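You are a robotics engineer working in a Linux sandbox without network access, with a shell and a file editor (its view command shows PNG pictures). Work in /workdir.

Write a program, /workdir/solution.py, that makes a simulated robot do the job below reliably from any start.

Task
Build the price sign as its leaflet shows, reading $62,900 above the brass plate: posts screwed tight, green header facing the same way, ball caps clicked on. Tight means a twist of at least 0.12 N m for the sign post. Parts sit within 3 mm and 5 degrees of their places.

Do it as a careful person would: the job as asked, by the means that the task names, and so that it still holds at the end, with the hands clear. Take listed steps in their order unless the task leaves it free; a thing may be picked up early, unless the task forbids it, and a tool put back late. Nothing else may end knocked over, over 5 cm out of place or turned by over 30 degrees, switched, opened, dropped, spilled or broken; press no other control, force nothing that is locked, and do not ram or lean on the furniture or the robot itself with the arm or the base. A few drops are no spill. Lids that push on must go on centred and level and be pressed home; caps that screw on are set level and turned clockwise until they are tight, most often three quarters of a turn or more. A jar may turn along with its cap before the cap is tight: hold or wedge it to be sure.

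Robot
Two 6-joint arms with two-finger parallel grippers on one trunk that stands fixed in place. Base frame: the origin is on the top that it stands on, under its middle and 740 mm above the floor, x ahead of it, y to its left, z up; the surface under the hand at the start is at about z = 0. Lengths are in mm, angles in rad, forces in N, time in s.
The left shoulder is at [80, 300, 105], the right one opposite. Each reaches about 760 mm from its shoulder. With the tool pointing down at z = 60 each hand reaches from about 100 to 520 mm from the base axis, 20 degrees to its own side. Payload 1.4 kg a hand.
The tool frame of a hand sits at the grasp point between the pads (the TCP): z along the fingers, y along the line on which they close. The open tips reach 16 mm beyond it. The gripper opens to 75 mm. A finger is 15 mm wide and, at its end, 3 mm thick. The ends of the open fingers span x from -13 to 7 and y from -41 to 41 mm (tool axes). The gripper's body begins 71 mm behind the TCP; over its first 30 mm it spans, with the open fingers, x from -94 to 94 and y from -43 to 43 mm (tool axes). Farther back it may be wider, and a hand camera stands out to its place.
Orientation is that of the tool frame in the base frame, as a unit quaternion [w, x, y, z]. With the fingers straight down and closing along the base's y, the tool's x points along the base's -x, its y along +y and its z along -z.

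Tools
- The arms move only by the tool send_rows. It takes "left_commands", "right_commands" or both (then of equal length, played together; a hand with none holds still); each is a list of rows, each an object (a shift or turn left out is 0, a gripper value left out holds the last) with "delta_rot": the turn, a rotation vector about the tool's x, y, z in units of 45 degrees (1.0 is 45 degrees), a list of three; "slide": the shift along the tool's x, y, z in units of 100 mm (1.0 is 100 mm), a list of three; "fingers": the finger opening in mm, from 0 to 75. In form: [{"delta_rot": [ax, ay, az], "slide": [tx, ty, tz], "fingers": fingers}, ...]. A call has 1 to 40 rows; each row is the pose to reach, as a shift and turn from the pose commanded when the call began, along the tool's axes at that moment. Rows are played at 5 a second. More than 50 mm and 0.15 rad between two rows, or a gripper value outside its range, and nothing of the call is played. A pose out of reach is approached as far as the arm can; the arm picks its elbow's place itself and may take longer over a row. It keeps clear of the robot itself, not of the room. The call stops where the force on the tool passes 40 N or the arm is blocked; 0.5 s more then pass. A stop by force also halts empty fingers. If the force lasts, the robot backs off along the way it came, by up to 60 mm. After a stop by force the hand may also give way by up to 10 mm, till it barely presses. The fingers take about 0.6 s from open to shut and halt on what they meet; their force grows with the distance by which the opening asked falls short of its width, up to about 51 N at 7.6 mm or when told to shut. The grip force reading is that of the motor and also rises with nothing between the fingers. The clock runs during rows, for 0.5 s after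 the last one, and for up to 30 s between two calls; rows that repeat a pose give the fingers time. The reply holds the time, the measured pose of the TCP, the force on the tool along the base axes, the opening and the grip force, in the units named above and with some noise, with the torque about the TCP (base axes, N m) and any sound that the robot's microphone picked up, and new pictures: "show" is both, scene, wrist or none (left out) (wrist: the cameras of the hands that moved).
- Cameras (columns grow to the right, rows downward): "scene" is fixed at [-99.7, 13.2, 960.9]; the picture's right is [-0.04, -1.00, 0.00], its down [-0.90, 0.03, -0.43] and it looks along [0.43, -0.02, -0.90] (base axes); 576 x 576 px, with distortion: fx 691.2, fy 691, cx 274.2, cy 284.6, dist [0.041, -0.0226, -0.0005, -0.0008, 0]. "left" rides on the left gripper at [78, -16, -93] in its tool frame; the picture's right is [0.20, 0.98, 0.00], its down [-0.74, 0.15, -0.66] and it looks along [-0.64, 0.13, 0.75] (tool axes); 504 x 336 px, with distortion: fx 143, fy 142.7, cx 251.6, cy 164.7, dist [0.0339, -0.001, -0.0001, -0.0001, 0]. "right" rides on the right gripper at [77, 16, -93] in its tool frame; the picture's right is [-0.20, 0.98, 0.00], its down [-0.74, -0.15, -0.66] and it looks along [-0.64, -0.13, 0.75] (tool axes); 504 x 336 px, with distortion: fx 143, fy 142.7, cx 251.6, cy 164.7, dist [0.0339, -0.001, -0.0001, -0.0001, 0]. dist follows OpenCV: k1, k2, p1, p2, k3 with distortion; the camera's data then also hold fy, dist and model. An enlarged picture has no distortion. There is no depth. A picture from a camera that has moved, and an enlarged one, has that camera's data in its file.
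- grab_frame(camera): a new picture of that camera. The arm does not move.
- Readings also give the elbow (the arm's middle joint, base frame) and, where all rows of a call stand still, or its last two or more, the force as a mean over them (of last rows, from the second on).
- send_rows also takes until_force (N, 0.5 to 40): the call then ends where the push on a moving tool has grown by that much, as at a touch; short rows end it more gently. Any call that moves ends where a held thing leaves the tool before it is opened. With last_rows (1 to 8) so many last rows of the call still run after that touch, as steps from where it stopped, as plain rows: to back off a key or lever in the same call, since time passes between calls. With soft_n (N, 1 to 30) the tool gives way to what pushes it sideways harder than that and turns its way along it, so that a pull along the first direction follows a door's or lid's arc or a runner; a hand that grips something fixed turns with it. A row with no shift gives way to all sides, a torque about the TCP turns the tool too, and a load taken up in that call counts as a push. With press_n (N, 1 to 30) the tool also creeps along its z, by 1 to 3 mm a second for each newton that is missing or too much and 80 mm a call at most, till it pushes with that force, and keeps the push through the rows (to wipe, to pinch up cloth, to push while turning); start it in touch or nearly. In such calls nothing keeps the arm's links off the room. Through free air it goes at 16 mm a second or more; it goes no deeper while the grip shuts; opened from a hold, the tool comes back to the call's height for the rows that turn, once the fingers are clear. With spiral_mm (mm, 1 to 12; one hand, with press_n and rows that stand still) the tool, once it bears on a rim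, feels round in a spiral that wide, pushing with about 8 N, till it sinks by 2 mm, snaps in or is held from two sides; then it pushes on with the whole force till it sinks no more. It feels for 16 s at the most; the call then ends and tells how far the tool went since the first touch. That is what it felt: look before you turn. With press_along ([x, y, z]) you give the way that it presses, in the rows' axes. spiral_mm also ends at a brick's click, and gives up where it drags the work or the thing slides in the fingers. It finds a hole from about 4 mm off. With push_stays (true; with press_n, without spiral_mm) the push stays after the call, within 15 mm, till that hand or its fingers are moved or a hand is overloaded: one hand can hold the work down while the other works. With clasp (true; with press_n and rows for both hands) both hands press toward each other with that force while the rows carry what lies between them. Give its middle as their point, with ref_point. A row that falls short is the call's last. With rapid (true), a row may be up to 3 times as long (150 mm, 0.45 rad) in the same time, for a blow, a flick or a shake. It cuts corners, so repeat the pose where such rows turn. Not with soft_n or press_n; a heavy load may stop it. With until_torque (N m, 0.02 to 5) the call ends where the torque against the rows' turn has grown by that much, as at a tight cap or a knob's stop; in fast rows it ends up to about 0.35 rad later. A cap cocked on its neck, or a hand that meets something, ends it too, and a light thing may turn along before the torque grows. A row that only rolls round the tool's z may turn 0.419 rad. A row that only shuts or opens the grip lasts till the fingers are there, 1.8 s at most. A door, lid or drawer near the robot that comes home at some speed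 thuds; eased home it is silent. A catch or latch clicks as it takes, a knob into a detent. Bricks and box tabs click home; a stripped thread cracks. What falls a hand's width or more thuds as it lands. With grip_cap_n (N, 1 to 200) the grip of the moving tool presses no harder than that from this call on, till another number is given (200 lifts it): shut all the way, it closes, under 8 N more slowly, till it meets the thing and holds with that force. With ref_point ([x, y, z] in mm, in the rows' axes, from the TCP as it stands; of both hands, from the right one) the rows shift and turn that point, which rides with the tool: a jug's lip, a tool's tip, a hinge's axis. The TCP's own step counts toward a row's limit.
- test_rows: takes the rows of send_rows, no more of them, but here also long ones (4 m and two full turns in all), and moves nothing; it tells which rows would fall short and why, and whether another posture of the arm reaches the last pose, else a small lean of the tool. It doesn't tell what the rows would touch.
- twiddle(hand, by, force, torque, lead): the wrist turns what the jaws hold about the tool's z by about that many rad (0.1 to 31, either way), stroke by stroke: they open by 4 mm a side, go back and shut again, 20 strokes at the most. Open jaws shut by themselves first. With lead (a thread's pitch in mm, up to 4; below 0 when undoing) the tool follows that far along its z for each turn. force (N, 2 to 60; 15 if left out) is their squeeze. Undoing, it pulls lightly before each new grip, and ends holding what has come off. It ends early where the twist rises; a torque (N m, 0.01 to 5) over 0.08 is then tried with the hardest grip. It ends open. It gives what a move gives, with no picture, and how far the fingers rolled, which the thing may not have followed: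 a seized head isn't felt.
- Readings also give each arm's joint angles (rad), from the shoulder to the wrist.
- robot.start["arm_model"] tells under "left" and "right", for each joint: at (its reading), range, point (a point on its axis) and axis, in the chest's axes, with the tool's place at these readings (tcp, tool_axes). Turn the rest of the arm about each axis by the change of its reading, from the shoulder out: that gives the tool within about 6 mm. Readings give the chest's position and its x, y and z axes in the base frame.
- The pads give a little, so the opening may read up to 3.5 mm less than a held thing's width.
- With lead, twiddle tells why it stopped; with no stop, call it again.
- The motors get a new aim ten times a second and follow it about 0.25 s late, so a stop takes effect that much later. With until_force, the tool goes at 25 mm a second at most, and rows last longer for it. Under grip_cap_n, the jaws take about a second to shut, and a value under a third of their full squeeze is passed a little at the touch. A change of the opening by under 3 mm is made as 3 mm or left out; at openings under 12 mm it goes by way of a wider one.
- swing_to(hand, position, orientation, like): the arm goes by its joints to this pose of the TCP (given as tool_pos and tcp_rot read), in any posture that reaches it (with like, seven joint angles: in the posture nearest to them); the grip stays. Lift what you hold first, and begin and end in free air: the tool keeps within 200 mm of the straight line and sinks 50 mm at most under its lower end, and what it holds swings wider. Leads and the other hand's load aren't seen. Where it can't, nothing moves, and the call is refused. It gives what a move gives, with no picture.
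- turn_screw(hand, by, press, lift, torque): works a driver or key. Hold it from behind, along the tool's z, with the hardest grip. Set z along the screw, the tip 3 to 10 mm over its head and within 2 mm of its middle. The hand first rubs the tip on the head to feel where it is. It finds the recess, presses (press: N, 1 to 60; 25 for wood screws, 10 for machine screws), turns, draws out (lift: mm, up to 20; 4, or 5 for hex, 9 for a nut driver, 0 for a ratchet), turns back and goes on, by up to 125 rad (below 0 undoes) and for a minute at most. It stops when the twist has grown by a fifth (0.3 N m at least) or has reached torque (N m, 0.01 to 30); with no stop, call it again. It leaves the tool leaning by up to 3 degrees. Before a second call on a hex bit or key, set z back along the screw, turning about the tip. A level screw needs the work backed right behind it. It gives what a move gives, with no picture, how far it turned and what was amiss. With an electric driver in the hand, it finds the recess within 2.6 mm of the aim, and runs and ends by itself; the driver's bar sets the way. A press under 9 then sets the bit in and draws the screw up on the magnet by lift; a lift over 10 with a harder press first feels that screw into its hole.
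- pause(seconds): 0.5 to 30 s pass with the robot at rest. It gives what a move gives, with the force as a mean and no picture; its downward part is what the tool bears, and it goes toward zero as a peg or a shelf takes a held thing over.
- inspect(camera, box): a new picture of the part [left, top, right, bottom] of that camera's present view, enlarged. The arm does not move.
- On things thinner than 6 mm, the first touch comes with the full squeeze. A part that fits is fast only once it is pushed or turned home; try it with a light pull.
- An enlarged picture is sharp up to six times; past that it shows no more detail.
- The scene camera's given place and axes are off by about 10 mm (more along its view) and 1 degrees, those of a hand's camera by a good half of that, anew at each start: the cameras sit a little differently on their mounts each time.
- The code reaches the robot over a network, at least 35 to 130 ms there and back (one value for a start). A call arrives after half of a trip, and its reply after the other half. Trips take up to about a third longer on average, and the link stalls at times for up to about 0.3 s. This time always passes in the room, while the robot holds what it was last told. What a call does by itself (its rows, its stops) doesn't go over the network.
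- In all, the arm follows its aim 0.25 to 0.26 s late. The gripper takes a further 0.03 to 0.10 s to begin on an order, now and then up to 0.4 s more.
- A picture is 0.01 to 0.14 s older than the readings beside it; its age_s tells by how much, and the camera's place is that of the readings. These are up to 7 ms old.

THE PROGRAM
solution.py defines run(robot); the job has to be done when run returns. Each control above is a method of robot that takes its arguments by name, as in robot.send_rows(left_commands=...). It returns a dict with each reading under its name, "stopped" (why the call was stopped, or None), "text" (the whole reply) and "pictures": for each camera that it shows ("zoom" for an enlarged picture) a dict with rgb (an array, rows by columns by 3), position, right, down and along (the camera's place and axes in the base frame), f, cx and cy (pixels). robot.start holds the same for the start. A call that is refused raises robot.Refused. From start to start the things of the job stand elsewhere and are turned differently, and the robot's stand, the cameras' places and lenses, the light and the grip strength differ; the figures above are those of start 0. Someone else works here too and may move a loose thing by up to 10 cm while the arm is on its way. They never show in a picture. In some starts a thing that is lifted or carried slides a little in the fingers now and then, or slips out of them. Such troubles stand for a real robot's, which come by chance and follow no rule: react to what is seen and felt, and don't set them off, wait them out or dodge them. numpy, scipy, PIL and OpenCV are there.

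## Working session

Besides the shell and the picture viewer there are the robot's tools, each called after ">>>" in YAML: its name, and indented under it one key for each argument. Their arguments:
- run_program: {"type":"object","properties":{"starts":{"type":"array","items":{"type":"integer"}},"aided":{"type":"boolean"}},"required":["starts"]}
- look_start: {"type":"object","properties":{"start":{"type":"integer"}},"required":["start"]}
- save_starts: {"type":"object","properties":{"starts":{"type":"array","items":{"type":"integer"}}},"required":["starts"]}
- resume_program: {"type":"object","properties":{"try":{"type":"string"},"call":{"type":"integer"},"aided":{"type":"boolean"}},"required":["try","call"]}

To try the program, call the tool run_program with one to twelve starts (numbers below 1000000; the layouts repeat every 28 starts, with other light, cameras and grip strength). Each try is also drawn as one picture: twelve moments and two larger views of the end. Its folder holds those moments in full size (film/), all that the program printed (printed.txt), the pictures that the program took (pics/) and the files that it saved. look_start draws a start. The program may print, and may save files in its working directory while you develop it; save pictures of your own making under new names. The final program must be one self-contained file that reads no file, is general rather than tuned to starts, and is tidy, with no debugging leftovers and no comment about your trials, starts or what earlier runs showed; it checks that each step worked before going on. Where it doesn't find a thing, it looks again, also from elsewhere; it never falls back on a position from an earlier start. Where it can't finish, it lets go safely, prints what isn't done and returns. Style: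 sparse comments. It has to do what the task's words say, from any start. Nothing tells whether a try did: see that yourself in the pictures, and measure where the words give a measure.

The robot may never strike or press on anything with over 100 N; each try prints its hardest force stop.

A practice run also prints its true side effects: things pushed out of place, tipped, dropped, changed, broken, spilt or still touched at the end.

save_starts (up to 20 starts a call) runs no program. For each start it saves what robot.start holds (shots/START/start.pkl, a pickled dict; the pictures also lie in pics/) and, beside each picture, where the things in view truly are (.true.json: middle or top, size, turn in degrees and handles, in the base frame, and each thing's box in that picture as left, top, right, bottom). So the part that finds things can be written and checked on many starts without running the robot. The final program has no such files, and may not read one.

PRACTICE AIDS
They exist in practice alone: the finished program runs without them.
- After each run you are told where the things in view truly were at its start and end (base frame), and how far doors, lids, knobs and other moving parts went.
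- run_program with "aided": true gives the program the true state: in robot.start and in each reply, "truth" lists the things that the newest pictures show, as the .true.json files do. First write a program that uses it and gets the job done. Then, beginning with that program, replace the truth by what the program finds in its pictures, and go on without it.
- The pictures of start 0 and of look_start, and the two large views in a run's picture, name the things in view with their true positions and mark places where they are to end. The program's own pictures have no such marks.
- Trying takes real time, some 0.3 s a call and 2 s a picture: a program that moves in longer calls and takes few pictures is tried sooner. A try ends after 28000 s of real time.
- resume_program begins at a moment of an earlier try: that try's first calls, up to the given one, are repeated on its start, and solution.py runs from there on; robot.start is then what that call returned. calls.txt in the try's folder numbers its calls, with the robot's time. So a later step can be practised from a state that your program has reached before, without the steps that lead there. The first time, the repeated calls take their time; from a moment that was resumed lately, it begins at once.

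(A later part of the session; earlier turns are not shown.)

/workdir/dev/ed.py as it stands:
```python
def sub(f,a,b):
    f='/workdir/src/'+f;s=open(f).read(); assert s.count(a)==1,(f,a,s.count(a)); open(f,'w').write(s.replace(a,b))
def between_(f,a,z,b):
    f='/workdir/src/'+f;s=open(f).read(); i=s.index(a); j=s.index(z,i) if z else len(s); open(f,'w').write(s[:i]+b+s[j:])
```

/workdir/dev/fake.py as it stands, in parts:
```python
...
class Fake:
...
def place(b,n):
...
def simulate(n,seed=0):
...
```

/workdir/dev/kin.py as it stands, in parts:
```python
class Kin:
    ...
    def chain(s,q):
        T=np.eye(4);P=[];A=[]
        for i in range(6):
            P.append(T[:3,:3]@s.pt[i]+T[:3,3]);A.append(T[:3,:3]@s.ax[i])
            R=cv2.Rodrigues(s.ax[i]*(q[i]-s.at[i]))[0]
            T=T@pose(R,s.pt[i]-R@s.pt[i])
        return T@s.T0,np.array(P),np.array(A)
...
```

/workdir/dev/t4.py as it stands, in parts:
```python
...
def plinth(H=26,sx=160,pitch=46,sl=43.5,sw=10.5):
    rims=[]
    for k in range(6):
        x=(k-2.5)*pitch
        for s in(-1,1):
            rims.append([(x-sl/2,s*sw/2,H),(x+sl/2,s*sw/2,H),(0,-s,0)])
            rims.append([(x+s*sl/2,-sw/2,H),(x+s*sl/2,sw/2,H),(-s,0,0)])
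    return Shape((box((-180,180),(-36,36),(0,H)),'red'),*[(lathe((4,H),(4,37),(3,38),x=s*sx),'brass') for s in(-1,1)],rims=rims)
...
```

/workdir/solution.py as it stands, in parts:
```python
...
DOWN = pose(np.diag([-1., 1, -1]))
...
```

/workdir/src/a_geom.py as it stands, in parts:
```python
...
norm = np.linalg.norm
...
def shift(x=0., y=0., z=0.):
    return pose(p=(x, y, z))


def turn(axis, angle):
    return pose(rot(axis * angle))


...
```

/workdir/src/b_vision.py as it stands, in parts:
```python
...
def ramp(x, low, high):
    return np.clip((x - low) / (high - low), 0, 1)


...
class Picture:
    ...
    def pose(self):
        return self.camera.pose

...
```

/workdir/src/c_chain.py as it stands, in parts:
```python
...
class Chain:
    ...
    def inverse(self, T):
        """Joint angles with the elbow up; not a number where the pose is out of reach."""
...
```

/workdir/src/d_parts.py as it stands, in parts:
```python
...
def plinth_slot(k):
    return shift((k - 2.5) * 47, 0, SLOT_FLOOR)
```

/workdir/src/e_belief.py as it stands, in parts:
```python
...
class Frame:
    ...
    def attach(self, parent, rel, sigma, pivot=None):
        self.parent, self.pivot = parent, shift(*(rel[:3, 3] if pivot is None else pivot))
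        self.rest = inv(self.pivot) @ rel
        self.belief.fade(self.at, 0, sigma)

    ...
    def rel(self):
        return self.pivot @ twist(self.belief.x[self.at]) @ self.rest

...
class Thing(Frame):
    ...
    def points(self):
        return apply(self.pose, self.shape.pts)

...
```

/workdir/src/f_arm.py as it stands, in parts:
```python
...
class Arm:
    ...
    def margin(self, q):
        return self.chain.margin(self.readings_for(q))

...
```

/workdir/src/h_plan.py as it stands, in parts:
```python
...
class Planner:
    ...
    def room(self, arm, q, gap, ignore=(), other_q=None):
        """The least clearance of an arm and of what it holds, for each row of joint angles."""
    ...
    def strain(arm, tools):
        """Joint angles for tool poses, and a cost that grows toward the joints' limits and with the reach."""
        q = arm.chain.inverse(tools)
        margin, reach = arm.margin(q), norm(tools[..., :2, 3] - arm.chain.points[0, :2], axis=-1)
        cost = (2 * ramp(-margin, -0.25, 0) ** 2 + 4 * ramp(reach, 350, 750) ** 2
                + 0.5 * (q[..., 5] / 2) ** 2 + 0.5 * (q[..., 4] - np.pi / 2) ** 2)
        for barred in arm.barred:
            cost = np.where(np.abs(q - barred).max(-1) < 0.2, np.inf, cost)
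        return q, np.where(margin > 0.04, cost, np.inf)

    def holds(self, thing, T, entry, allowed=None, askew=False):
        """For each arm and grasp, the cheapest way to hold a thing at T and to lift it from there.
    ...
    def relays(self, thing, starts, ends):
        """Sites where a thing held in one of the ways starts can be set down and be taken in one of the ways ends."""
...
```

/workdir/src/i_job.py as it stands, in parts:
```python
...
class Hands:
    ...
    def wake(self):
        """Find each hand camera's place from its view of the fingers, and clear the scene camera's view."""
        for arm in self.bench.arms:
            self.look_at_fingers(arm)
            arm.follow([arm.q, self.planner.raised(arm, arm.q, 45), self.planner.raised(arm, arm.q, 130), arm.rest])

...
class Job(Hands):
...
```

```bash
cd /workdir && cat > dev/t24.py <<'E'
__name__='x';exec(open('/workdir/dev/fake.py').read())
n=int(sys.argv[1]);J=simulate(n);b=J.bench;P=J.planner
for grp,z,ent,al in ((b.posts,26,12,[0]),(b.caps,107,12,None)):
  for t in grp:
    if t.parent is b.plinth: continue
    h=P.holds(t,t.pose,0,askew=True);st={k:v.cost for k,v in h.items()};f=lambda d:{f'{a.name[0]}{k}':round(float(v.cost),1) for (a,k),v in d.items()}
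    print(t.name,t.pose[:3,3],t.pose[:3,2],f(h))
    for s in (-1,1):
        ends=P.holds(t,b.plinth.pose@shift(s*162,0,z),ent,al);print(' ends',(b.plinth.pose@shift(s*162,0,z))[:3,3].round(),f(ends))
    if st and ends:
        for e,r in P.relays(t,st,ends)[:8]: print('   relay',round(e,1),r.rel[:3,3].round(),r.rel[:3,2].round(1),f(P.holds(t,r.rel,0)))
    sys.exit()
E
for n in 0 14 24; do python3 dev/t24.py $n 2>&1 | uniq | cut -c1-190; done
```

```text
right cap no way was found to bring the cap to its place
0 tL1 tR5 tR6 tL1 tR6 tL3 pL0 pR0 hR10 cL5 sim 456 cpu 9
cap [ 175.3  -316.78   10.36] [-0.13  0.99  0.09] {'r11': 5.2, 'r13': 2.8, 'r16': 5.2}
 ends [149.  95. 107.] {'l0': 1.0, 'l1': 2.6, 'l2': 0.8, 'l3': 1.5, 'l4': 0.6, 'l5': 1.3, 'l6': 0.4, 'l7': 1.7, 'l8': 0.4, 'l9': 2.1, 'l10': 1.4, 'l11': 3.1, 'r0': 2.1, 'r2': 0.9, 'r4': 0.7,
 ends [ 211. -223.  107.] {'l4': 1.0, 'l6': 1.9, 'r0': 0.5, 'r2': 0.2, 'r4': 0.5, 'r6': 0.8}
   relay 0.0 [ 120. -330.   10.] [-0.9  0.5  0.1] {}
   relay 0.0 [ 120. -300.   10.] [-0.9  0.5  0.1] {}
   relay 0.0 [ 120. -330.   10.] [-0.5  0.9  0.1] {}
   relay 0.0 [ 150. -330.   10.] [-0.9  0.5  0.1] {}
   relay 0.0 [ 120. -300.   10.] [-0.5 -0.9  0.1] {}
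   relay 0.0 [ 120. -330.   10.] [-0.9 -0.5  0.1] {}
   relay 0.0 [ 120. -330.   10.] [0.  1.  0.1] {}
   relay 0.0 [ 120. -300.   10.] [-0.5  0.9  0.1] {}
right cap no way was found to bring the cap to its place
14 tL1 tR5 tL1 tL1 tR5 tL3 pL0 pR0 hL3 cL8 sim 449 cpu 9
cap [ 291.6  -339.68   10.36] [-0.64  0.76  0.09] {'r4': 5.2, 'r5': 2.9, 'r6': 3.6, 'r7': 1.6, 'r8': 2.8, 'r9': 0.3, 'r10': 3.1, 'r11': 0.2, 'r13': 2.7, 'r15': 5.9, 'r16': 2.2, 'r17': 5.1}
 ends [219.  98. 107.] {'l0': 1.0, 'l1': 2.3, 'l2': 0.8, 'l3': 1.4, 'l4': 0.6, 'l5': 1.4, 'l6': 0.4, 'l7': 1.6, 'l8': 0.3, 'l9': 2.0, 'l10': 1.3, 'l11': 3.6, 'r2': 1.0, 'r3': 2.5, 'r4': 0.7,
 ends [ 169. -222.  107.] {'l4': 0.8, 'l6': 1.8, 'r0': 1.2, 'r2': 0.2}
   relay 0.0 [ 120. -330.   10.] [-0.9  0.5  0.1] {}
   relay 0.0 [ 120. -330.   10.] [-0.5  0.9  0.1] {}
   relay 0.0 [ 150. -330.   10.] [-0.9  0.5  0.1] {}
   relay 0.0 [ 120. -300.   10.] [-0.5 -0.9  0.1] {}
   relay 0.0 [ 120. -330.   10.] [-0.9 -0.5  0.1] {}
   relay 0.0 [ 150. -330.   10.] [-0.5  0.9  0.1] {}
   relay 0.0 [ 120. -330.   10.] [0.  1.  0.1] {}
   relay 0.0 [ 150. -330.   10.] [-0.9 -0.5  0.1] {}
left post no way was found to bring the post to its place
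24 tR5 tR0 tR0 tR2 tR6 tR0 tR6 tR0 tR0 sim 317 cpu 8
post [457. 140.   0.] [0. 0. 1.] {'l0': 1.6, 'l1': 1.1, 'l2': 1.9, 'r1': 3.0}
 ends [ 160. -246.   26.] {}
 ends [182.  78.  26.] {'l0': 0.5, 'r0': 2.0}
   relay 0.0 [390. 300.   0.] [0. 0. 1.] {'l0': 0.3, 'l1': 1.0, 'l2': 1.6}
   relay 0.0 [360. 300.   0.] [0. 0. 1.] {'l0': 0.1, 'l1': 1.0, 'l2': 1.5, 'r1': 3.9}
   relay 0.0 [330. 300.   0.] [0. 0. 1.] {'l0': 0.0, 'l1': 1.0, 'l2': 1.6, 'r1': 3.4}
```

```bash
cd /workdir && python3 - <<'E'
exec(open('/workdir/dev/ed.py').read())
sub('h_plan.py','''4 * ramp(reach, 350, 750) ** 2
''','''4 * ramp(reach, 350, 750) ** 2 + 4 * ramp(-reach, -260, -60) ** 2
''')
E
cat > dev/t25.py <<'E'
__name__='x';exec(open('/workdir/dev/fake.py').read())
CAPYAW=lambda o:0
for n in range(28):
    R=Fake(n);J=Job(R);b=J.bench;place(b,n);P=J.planner;b.zoom=lambda c,*a,**k:c.lens;b.observe=lambda *a,**k:{};J.wake()
    for k,t in enumerate([0,1,3,4,5,7]): b.tiles[t].attach(b.plinth,plinth_slot(k),0)
    for s in (-1,1):
        T=b.plinth.pose@shift(s*162,0,26);out=[]
        for arm in b.arms:
            q=arm.chain.inverse(np.array([T@shift(z=71)@DOWN@turn(Z,a) for a in np.arange(0,6.28,.1)]))
            ok=arm.margin(q)>.05
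            if ok.any():
                ok[ok]=P.room(arm,q[ok],32,b.posts)>0
            o=np.r_[ok,ok];best=max(len(x) for x in ''.join('x' if v else ' ' for v in o).split(' '))
            out.append((round(norm((T[:3,3]-arm.chain.points[0])[:2])),best/10))
        if max(o[1] for o in out)<3.5: print(n,T[:2,3].round(),out)
E
python3 dev/t25.py 2>&1 | tail -30
```

```text
22 [ 103. -119.] [(422, 1.2), (186, 3.2)]
24 [ 160. -246.] [(555, 0.0), (114, 2.1)]
```

```bash
cd /workdir; ls; wc -l src/*.py; cat build.py; cat src/a_geom.py src/b_vision.py
```

```text
build.py
dev
lg.sh
mont.py
old
pics
runs
shots
solution.py
src
start0
v
  183 src/a_geom.py
  262 src/b_vision.py
   69 src/c_chain.py
  103 src/d_parts.py
  181 src/e_belief.py
  177 src/f_arm.py
  192 src/g_bench.py
  193 src/h_plan.py
  325 src/i_job.py
 1685 total
import sys,glob,re
src=''.join(open(f).read() for f in sorted(glob.glob('/workdir/src/[a-z]_*.py')))
if len(sys.argv)>1 and sys.argv[1]=='final':
    src=''.join(l for l in src.splitlines(True) if not l.rstrip().endswith('#dbg'))
else:
    src+=open('/workdir/dev/dbg.py').read()
    for f in sys.argv[1:]: src+='\n\n'+open(f).read()
compile(src,'s','exec');open('/workdir/solution.py','w').write(src);print(len(src.splitlines()),'lines')
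import itertools
from collections import namedtuple

import cv2
import numpy as np
from scipy.linalg import block_diag
from scipy.spatial import ConvexHull
from scipy.spatial.distance import cdist
from scipy.spatial.transform import Rotation

# ---------------------------------------------------------------- geometry

X, Y, Z = np.eye(3)
DEG = np.pi / 180
inv = np.linalg.inv
norm = np.linalg.norm


def unit(v):
    return v / np.maximum(norm(v, axis=-1, keepdims=True), 1e-12)


def rot(v):
    return cv2.Rodrigues(np.asarray(v, float))[0]


def rotvec(R):
    return Rotation.from_matrix(R[:3, :3]).as_rotvec()


def upright(R):
    u, _, v = np.linalg.svd(R)
    return u @ v


def skew(v):
    return np.array([[0, -v[2], v[1]], [v[2], 0, -v[0]], [-v[1], v[0], 0]])


def pose(R=np.eye(3), p=(0, 0, 0)):
    T = np.eye(4)
    T[:3, :3], T[:3, 3] = R, p
    return T


def shift(x=0., y=0., z=0.):
    return pose(p=(x, y, z))


def turn(axis, angle):
    return pose(rot(axis * angle))


def flat(x, y, yaw, z=0.):
    return pose(rot(Z * yaw), (x, y, z))


def twist(v):
    return pose(rot(v[3:6]), v[:3])


def untwist(T):
    return np.r_[T[:3, 3], rotvec(T)]


def adjoint(T):
    R = T[:3, :3]
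    return np.block([[R, skew(T[:3, 3]) @ R], [np.zeros((3, 3)), R]])


def apply(T, pts):
    return np.asarray(pts) @ T[:3, :3].T + T[:3, 3]


def yaw_of(T):
    return np.arctan2(T[1, 0], T[0, 0])


def angle_between(a, b):
    return np.arccos(np.clip(unit(a) @ unit(b), -1, 1))


def blend(A, B, t):
    return pose(A[:3, :3] @ rot(t * rotvec(inv(A) @ B)), (1 - t) * A[:3, 3] + t * B[:3, 3])


class Solid:
    """A convex body with its faces and edges."""

    def __init__(self, pts):
        self.pts = pts = np.asarray(pts, float)
        hull = ConvexHull(pts)
        self.planes = hull.equations[np.unique(hull.equations.round(4) + 0., axis=0, return_index=True)[1]]
        edges = []
        for i, (corners, others) in enumerate(zip(hull.simplices, hull.neighbors)):
            for k, j in enumerate(others):
                n, m = hull.equations[i, :3], hull.equations[j, :3]
                if i < j and n @ m < 0.99999:
                    edges.append([*pts[np.delete(corners, k)], n, m])
        self.edges = np.array(edges)
        crate = np.c_[np.r_[np.eye(3), -np.eye(3)], np.r_[-pts.max(0), pts.min(0)]]
        self.bounds = crate if len(self.planes) > 10 else np.unique(np.r_[crate, self.planes].round(4) + 0., axis=0)

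    def outline(self, eye, step):
        """Points on the silhouette seen from eye, with their tangents and outward directions."""
        a, b, n, m = self.edges.transpose(1, 0, 2)
        rim = (((eye - a) * n).sum(1) > 0) != (((eye - a) * m).sum(1) > 0)
        return sample_edges(a[rim], b[rim], (n + m)[rim], step)

    def hides(self, eye, pts, reach=0.995):
        """Whether the sight line from eye to each point passes through this body."""
        height = self.planes[:, :3] @ eye + self.planes[:, 3]
        rate = (pts - eye) @ self.planes[:, :3].T
        rate[np.abs(rate) < 1e-9] = 1e-9
        t = -height / rate
        enter = np.where(rate < 0, t, 0).max(1)
        return enter < np.minimum(np.where(rate > 0, t, np.inf).min(1), reach)

    def distance(self, pts):
        """A lower bound on the distance of points from this body."""
        return np.max(self.bounds[:, :3] @ pts.T + self.bounds[:, 3:], 0)


def sample_edges(a, b, outward, step):
    count = np.maximum(1, np.round(norm(b - a, axis=1) / step)).astype(int)
    k = np.repeat(np.arange(len(a)), count)
    t = (np.arange(len(k)) - np.repeat(np.cumsum(count) - count, count) + 0.5) / count[k]
    return a[k] + t[:, None] * (b - a)[k], unit(b - a)[k], unit(outward)[k]


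def box(x, y, z):
    return Solid(list(itertools.product(x, y, z)))


def lathe(*profile, sides=24, x=0.):
    a = np.arange(sides) * 2 * np.pi / sides
    return Solid([(x + r * np.cos(t), r * np.sin(t), z) for r, z in profile for t in a])


def passes_near(eye, pts, centres, radii):
    """Whether the sight line from eye to each point meets one of the balls."""
    length = norm(pts - eye, axis=1)[:, None]
    ahead = (pts - eye) @ (centres - eye).T / length
    nearest = np.clip(ahead, 0, length)
    return (((centres - eye) ** 2).sum(1) - 2 * nearest * ahead + nearest ** 2 < np.square(radii)).any(1)


class Shape:
    """Convex solids of given materials; rims are the edges of openings in upward faces."""

    def __init__(self, *solids, rims=()):
        self.solids, self.rims = solids, np.array(rims, float).reshape(-1, 3, 3)
        self.material = solids[0][1]
        self.pts = np.vstack([solid.pts for solid, _ in solids])
        self.centre = (self.pts.min(0) + self.pts.max(0)) / 2
        self.radius = norm(self.pts - self.centre, axis=1).max()
        skin = np.vstack([self.pts] + [sample_edges(s.edges[:, 0], s.edges[:, 1], s.edges[:, 2], 8)[0] for s, _ in solids])
        self.skin = skin[np.unique((skin / 13).round(), axis=0, return_index=True)[1]]

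    def hides(self, eye, pts, reach=0.995):
        hidden = passes_near(eye, pts, self.centre[None], self.radius)
        if hidden.any():
            hidden[hidden] = np.any([solid.hides(eye, pts[hidden], reach) for solid, _ in self.solids], 0)
        return hidden

    def distance(self, pts):
        return np.min([solid.distance(pts) for solid, _ in self.solids], 0)

    def contours(self, eye, step):
        """For each material: visible points of the outline, their tangents and their outward directions."""
        for solid, material in self.solids:
            p, tangent, out = solid.outline(eye, step)
            side = np.cross(tangent, unit(p - eye))
            side = unit(side * np.sign((side * out).sum(1))[:, None])
            keep = np.ones(len(p), bool)
            for other, stuff in self.solids:
                if other is not solid:
                    keep &= ~other.hides(eye, p + 0.6 * side, np.inf if stuff == material else 0.999)
            yield material, p[keep], tangent[keep], side[keep]
        if len(self.rims) and eye[2] > self.rims[0, 0, 2]:
            p, tangent, out = sample_edges(*self.rims.transpose(1, 0, 2), step)
            keep = ~self.hides(eye, p + 0.3 * Z)
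            yield "rim", p[keep], tangent[keep], out[keep]


# ---------------------------------------------------------------- pictures

def chroma(rgb):
    level = np.log(rgb + 4.)
    return level[..., 0] - level[..., 1], level[..., 1] - level[..., 2]


def ramp(x, low, high):
    return np.clip((x - low) / (high - low), 0, 1)


def table_colour(rgb):
    """The colour of the commonest chroma among the pixels of middling brightness."""
    rgb = cv2.blur(rgb.astype(np.float32), (5, 5))
    level = rgb.mean(-1)
    rgb = rgb[(level > 0.55 * np.percentile(level, 80)) & (level < 235)]
    uv = np.stack(chroma(rgb), 1)
    near = np.ones(len(uv), bool)
    for radius in (0.12, 0.08, 0.05):
        off = norm(uv - np.median(uv[near], 0), axis=1)
        near = off <= max(radius, off.min())
    u, v = np.median(uv[near], 0)
    return (np.median(rgb[near, 1]) + 4) * np.exp([u, 0, -v]) - 4


def likeness(material, rgb, table):
    """How well colours fit a material, from 0 to 1, judged against the colour of the grey table."""
    u, v = (a - b for a, b in zip(chroma(rgb), chroma(table)))
    level = rgb.mean(-1)
    if material == "red":
        return ramp(u - 0.7 * np.maximum(v, 0), 0.06, 0.20)
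    if material == "green":
        return ramp(0.5 * np.minimum(v, 0.15) - u, 0.11, 0.24)
    if material == "brass":
        return ramp(v, 0.28, 0.50)
    if material == "wood":
        return ramp(v, 0.08, 0.20) * ramp(u, 0.0, 0.08) * ramp(v - 0.7 * u, -0.05, 0.03)
    if material == "dark":
        return ramp(-level, -115, -80) * ramp(-np.abs(u), -0.25, -0.15) * ramp(-v, -0.2, -0.08)
    grey = ramp(-np.abs(u), -0.22, -0.12) * ramp(-v, -0.24, -0.12)
    return grey * (ramp(level / table.mean(), 1.15, 1.35) if material == "paper" else ramp(level, 35, 60))


def camera_pose(shot):
    return pose(upright(np.array([shot["right"], shot["down"], shot["along"]], float).T), shot["position"])


class Picture:
    """A shot with its lens; its pose follows what is believed about the camera that took it."""

    def __init__(self, shot, camera):
        self.rgb = cv2.GaussianBlur(shot["rgb"].astype(np.float32), (0, 0), 0.7)
        self.camera = camera
        if camera.arm:
            camera.arm.stand(camera_pose(shot) @ inv(camera.mount))
        self.f = np.array([shot["f"], shot.get("fy", shot["f"])])
        self.c = np.array([shot["cx"], shot["cy"]]) - 0.5
        self.k = np.array(shot.get("dist", np.zeros(5)), float)
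        self.size = np.array(self.rgb.shape[1::-1])

    @property
    def pose(self):
        return self.camera.pose

    def distort(self, xy):
        k, x, y = self.k, xy[..., 0], xy[..., 1]
        r = np.minimum(x * x + y * y, 6.)
        s = 1 + r * (k[0] + r * (k[1] + r * k[4]))
        return np.stack([x * s + 2 * k[2] * x * y + k[3] * (r + 2 * x * x),
                         y * s + 2 * k[3] * x * y + k[2] * (r + 2 * y * y)], -1)

    def project(self, pts):
        """Pixels of points given in the camera's frame."""
        return self.distort(pts[..., :2] / np.maximum(pts[..., 2:], 1.)) * self.f + self.c

    def pixels(self, pts):
        return self.project(apply(inv(self.pose), pts))

    def on_plane(self, px, z):
        """Where the sight lines of pixels meet the level z."""
        seen = (np.asarray(px, float) - self.c) / self.f
        xy = seen.copy()
        for _ in range(8):
            xy += 0.9 * (seen - self.distort(xy))
        C = self.pose
        ray = np.concatenate([xy, np.ones_like(xy[..., :1])], -1) @ C[:3, :3].T
        return C[:3, 3] + ray * (z - C[2, 3]) / np.minimum(ray[..., 2:], -1e-3)

    def inside(self, px, margin=2):
        return ((px >= margin) & (px < self.size - 1 - margin)).all(-1)

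    def colours(self, px):
        px = px.astype(np.float32)
        return cv2.remap(self.rgb, px[..., 0], px[..., 1], cv2.INTER_LINEAR, borderMode=cv2.BORDER_REPLICATE)

    def likeness(self, material, rgb=None):
        return likeness(material, self.rgb if rgb is None else rgb, self.camera.table)

    def face(self, T, x, y, z):
        """The colours, one to the mm, on a part of the plane y of a thing at T; None unless it faces the camera."""
        across, up = np.meshgrid(np.arange(*x), np.arange(*z))
        pts = apply(T, np.stack([across, np.full(up.shape, y), up], -1))
        px = self.pixels(pts)
        facing = unit(self.pose[:3, 3] - pts.mean((0, 1))) @ -T[:3, 1]
        return self.colours(px) if facing > 0.12 and self.inside(px).all() else None

    def silhouette(self, shape, T, border=0):
        """A mask of the shape at T and the pixel of the mask's corner; None if it is far out of view."""
        local = inv(self.pose) @ T
        hulls = [self.project(apply(local, solid.pts)) for solid, _ in shape.solids]
        low, high = np.floor(np.vstack(hulls).min(0)) - border, np.ceil(np.vstack(hulls).max(0)) + border
        if (high - low > 3 * self.size).any() or apply(local, shape.pts)[:, 2].min() < 10:
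            return None
        mask = np.zeros((high - low + 1).astype(int)[::-1], np.uint8)
        for px in hulls:
            cv2.fillConvexPoly(mask, cv2.convexHull(((px - low) * 16).round().astype(np.int32)), 1, shift=4)
        return mask, low.astype(int)

    def mask(self, shape, T):
        outline = self.silhouette(shape, T)
        if outline is None:
            return np.zeros(self.size[::-1], bool)
        return window(outline[0], -outline[1], self.size) > 0


def read_glyph(face):
    """The sign that fits a tile's face (x from -21, z from 14) best, and how well it fits."""
    def strokes(image):
        return cv2.GaussianBlur(image, (0, 0), 1.2) - cv2.GaussianBlur(image, (0, 0), 6)

    level = face.mean(-1)
    ink = strokes(1 - level / cv2.morphologyEx(level, cv2.MORPH_CLOSE, np.ones((9, 9))))
    fits = {}
    for sign, lines in GLYPHS.items():
        drawn = np.zeros((46, 36), np.float32)
        cv2.polylines(drawn, [np.int32(line).reshape(-1, 2) - np.int32([-18, 17]) for line in lines], False, 1, 2)
        fits[sign] = cv2.matchTemplate(ink, strokes(drawn), cv2.TM_CCOEFF_NORMED).max()
    log("   glyph", sorted(((round(float(v), 2), k) for k, v in fits.items()), reverse=True)[:3])  #dbg
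    return max(fits.items(), key=lambda item: item[1])


def window(image, corner, size):
    """A part of an image, filled with zeros where it reaches beyond it."""
    move = np.array([[1., 0, -corner[0]], [0, 1, -corner[1]]])
    return cv2.warpAffine(image, move, (int(size[0]), int(size[1])), flags=cv2.INTER_NEAREST)


def best_overlap(pic, votes, shape, T, play):
    """Slide a shape over the table, by play mm at most, to where it covers the most votes.

    Returns their sum, the share of the silhouette that this makes, and the new pose.
    """
    outline = pic.silhouette(shape, T)
    if outline is None:
        return 0, 0, T
    mask, corner = outline
    centre = apply(T, shape.centre)
    reach = int(np.clip(play * pic.f[0] / norm(centre - pic.pose[:3, 3]), 2, 200))
    area = window(votes, corner - reach, np.array(mask.shape[::-1]) + 2 * reach)
    _, gain, _, spot = cv2.minMaxLoc(cv2.matchTemplate(area, mask.astype(np.float32), cv2.TM_CCORR))
    moved = pic.on_plane(pic.pixels(centre) + spot - reach, centre[2])
    return gain, gain / mask.sum(), shift(*(moved - centre)) @ T


def patches(pic, votes, least):
    """The middles of the connected patches of positive votes that show at least so many mm² of table."""
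    mask = cv2.morphologyEx((votes > 0).astype(np.uint8), cv2.MORPH_CLOSE, np.ones((3, 3)))
    _, _, stats, middles = cv2.connectedComponentsWithStats(mask)
    stats, middles = stats[1:], middles[1:]
    scale = norm(pic.on_plane(middles, 20) - pic.pose[:3, 3], axis=1) / pic.f[0]
    area = stats[:, cv2.CC_STAT_AREA] * scale ** 2
    return [middles[k] for k in np.argsort(-area) if area[k] > least and stats[k, cv2.CC_STAT_AREA] > 8]


def best_pose(pic, votes, kind, middle):
    """The resting pose of a kind of thing that best explains the votes round a pixel, as best_overlap gives it."""
    shape, trials = kind.shape, []
    for rest, yaws in kind.rests:
        centre = apply(rest, shape.centre)
        spot = pic.on_plane(middle, centre[2])
        for yaw in yaws:
            T = flat(*spot[:2], yaw) @ shift(-centre[0], -centre[1]) @ rest
            trials.append(best_overlap(pic, votes, shape, T, 0.7 * shape.radius + 10))
    T = max(trials, key=lambda trial: trial[0])[2]
    about = shift(*apply(T, shape.centre))
    return max((best_overlap(pic, votes, shape, about @ turn(Z, angle) @ inv(about) @ T, 10)
                for angle in np.linspace(-1, 1, 7) * min(0.15, 10 / shape.radius)), key=lambda trial: trial[0])


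def pixel_rates(pic, T, p, normal):
    """How fast the points p of a shape at T (camera frame) move along the normals under a twist of the shape."""
    q = apply(T, p)
    px = pic.project(q)
    rate = np.stack([((pic.project(q + 0.01 * axis) - px) * normal).sum(1) / 0.01 for axis in T[:3, :3].T], 1)
    return np.c_[rate, np.cross(p, rate)]


def find_edges(pic, T, shape, doubt, hidden):
    """Match the outline of a shape at T (camera frame), whose twist has the covariance doubt, to edges.

    Returns, for each match, the shape's point, the edge's pixel and normal, the pixels searched and the
    least scatter to expect; and how many points were sought.
    """
    eye = inv(T)[:3, 3]
    width = 2 if pic.f[0] < 250 else 3
    step = np.clip(5 * norm(eye - shape.centre) / pic.f[0], shape.radius / 60, 6)
    found, sought = [np.zeros((0, 9))], 0
    for material, p, tangent, out in shape.contours(eye, step):
        q = apply(T, p)
        keep = (q[:, 2] > 15) & pic.inside(pic.project(q), 2 * width)
        if keep.any():
            keep[keep] = ~hidden(p[keep]) & ~hidden(p[keep] + 2 * out[keep] + (material == "rim") * 0.5 * Z)
        p, q, tangent, out = p[keep], q[keep], tangent[keep], out[keep]
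        px = pic.project(q)
        along = unit(pic.project(q + 0.1 * tangent @ T[:3, :3].T) - px)
        normal = along[:, ::-1] * (1, -1)
        normal *= np.sign(((pic.project(q + 0.1 * out @ T[:3, :3].T) - px) * normal).sum(1))[:, None]
        rates = pixel_rates(pic, T, p, normal)
        spread = np.sqrt(((rates @ doubt) * rates).sum(1))
        scale = norm(rates[:, :3], axis=1)
        scatter = np.maximum(0.5, 0.15 * scale)
        reach = np.minimum(3 * spread + np.maximum(3, 4 * scatter), 90)
        keep = (spread < 2 * scale) & (scale > 1) if material == "rim" else np.ones(len(p), bool)
        if not keep.any():
            continue
        p, px, along, normal, reach, scatter = (a[keep] for a in (p, px, along, normal, reach, scatter))
        where, seen = strongest_edges(pic, material, px, along, normal, reach, width)
        found.append(np.c_[p, px + where[:, None] * normal, normal, reach, scatter][seen])
        sought += len(p)
    return np.split(np.vstack(found), [3, 5, 7, 8], axis=1), sought


def strongest_edges(pic, material, px, along, normal, reach, width):
    """How far along each normal the material ends, and whether such an edge was seen."""
    span = int(reach.max()) + 2 * width + 1
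    offsets = np.arange(-span, span + 1)
    line = px[:, None] + offsets[None, :, None] * normal[:, None]
    profile = np.mean([pic.colours(line + s * along[:, None]) for s in (-1.5, 0, 1.5)], 0)
    smooth = cv2.blur(profile, (width, 1), anchor=(0, 0))
    mid = np.arange(2 * width, len(offsets) - 2 * width)
    inner, outer = smooth[:, mid - 2 * width + 1], smooth[:, mid + width]
    slope = norm(profile[:, mid + 1] - profile[:, mid - 1], axis=-1)
    if material == "rim":
        gate = ramp(np.log((inner[..., 0] + 4) / (outer[..., 0] + 4)), 0.05, 0.2)
    elif material == "white":
        gate = pic.likeness(material, inner) * ramp(norm(inner - outer, axis=-1), 5, 15)
    elif material == "dark":
        gate = pic.likeness(material, inner) * ramp(outer.mean(-1) / (inner.mean(-1) + 4), 1.1, 1.4)
    else:
        gate = ramp(pic.likeness(material, inner) - pic.likeness(material, outer), 0.2, 0.6)
    if material == "green":
        greener = ramp(chroma(outer)[0] - chroma(inner)[0], 0.01, 0.06)
        gate = np.maximum(gate, 0.7 * greener * ramp(outer.mean(-1) / (inner.mean(-1) + 4), 1.1, 1.4))
    peak = np.zeros(slope.shape, bool)
    peak[:, 1:-1] = (slope[:, 1:-1] >= slope[:, :-2]) & (slope[:, 1:-1] > slope[:, 2:])
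    far = np.abs(offsets[mid]) / reach[:, None]
    score = peak * gate * np.sqrt(slope) * (1 - 0.5 * far ** 2) * (far <= 1) * pic.inside(line[:, mid], width)
    best = np.clip(score.argmax(1), 1, len(mid) - 2)
    a, b, c = (slope[np.arange(len(px)), best + d] for d in (-1, 0, 1))
    return offsets[mid][best] + 0.5 * (a - c) / np.minimum(a - 2 * b + c, -1e-6), score.max(1) > 1.2
```

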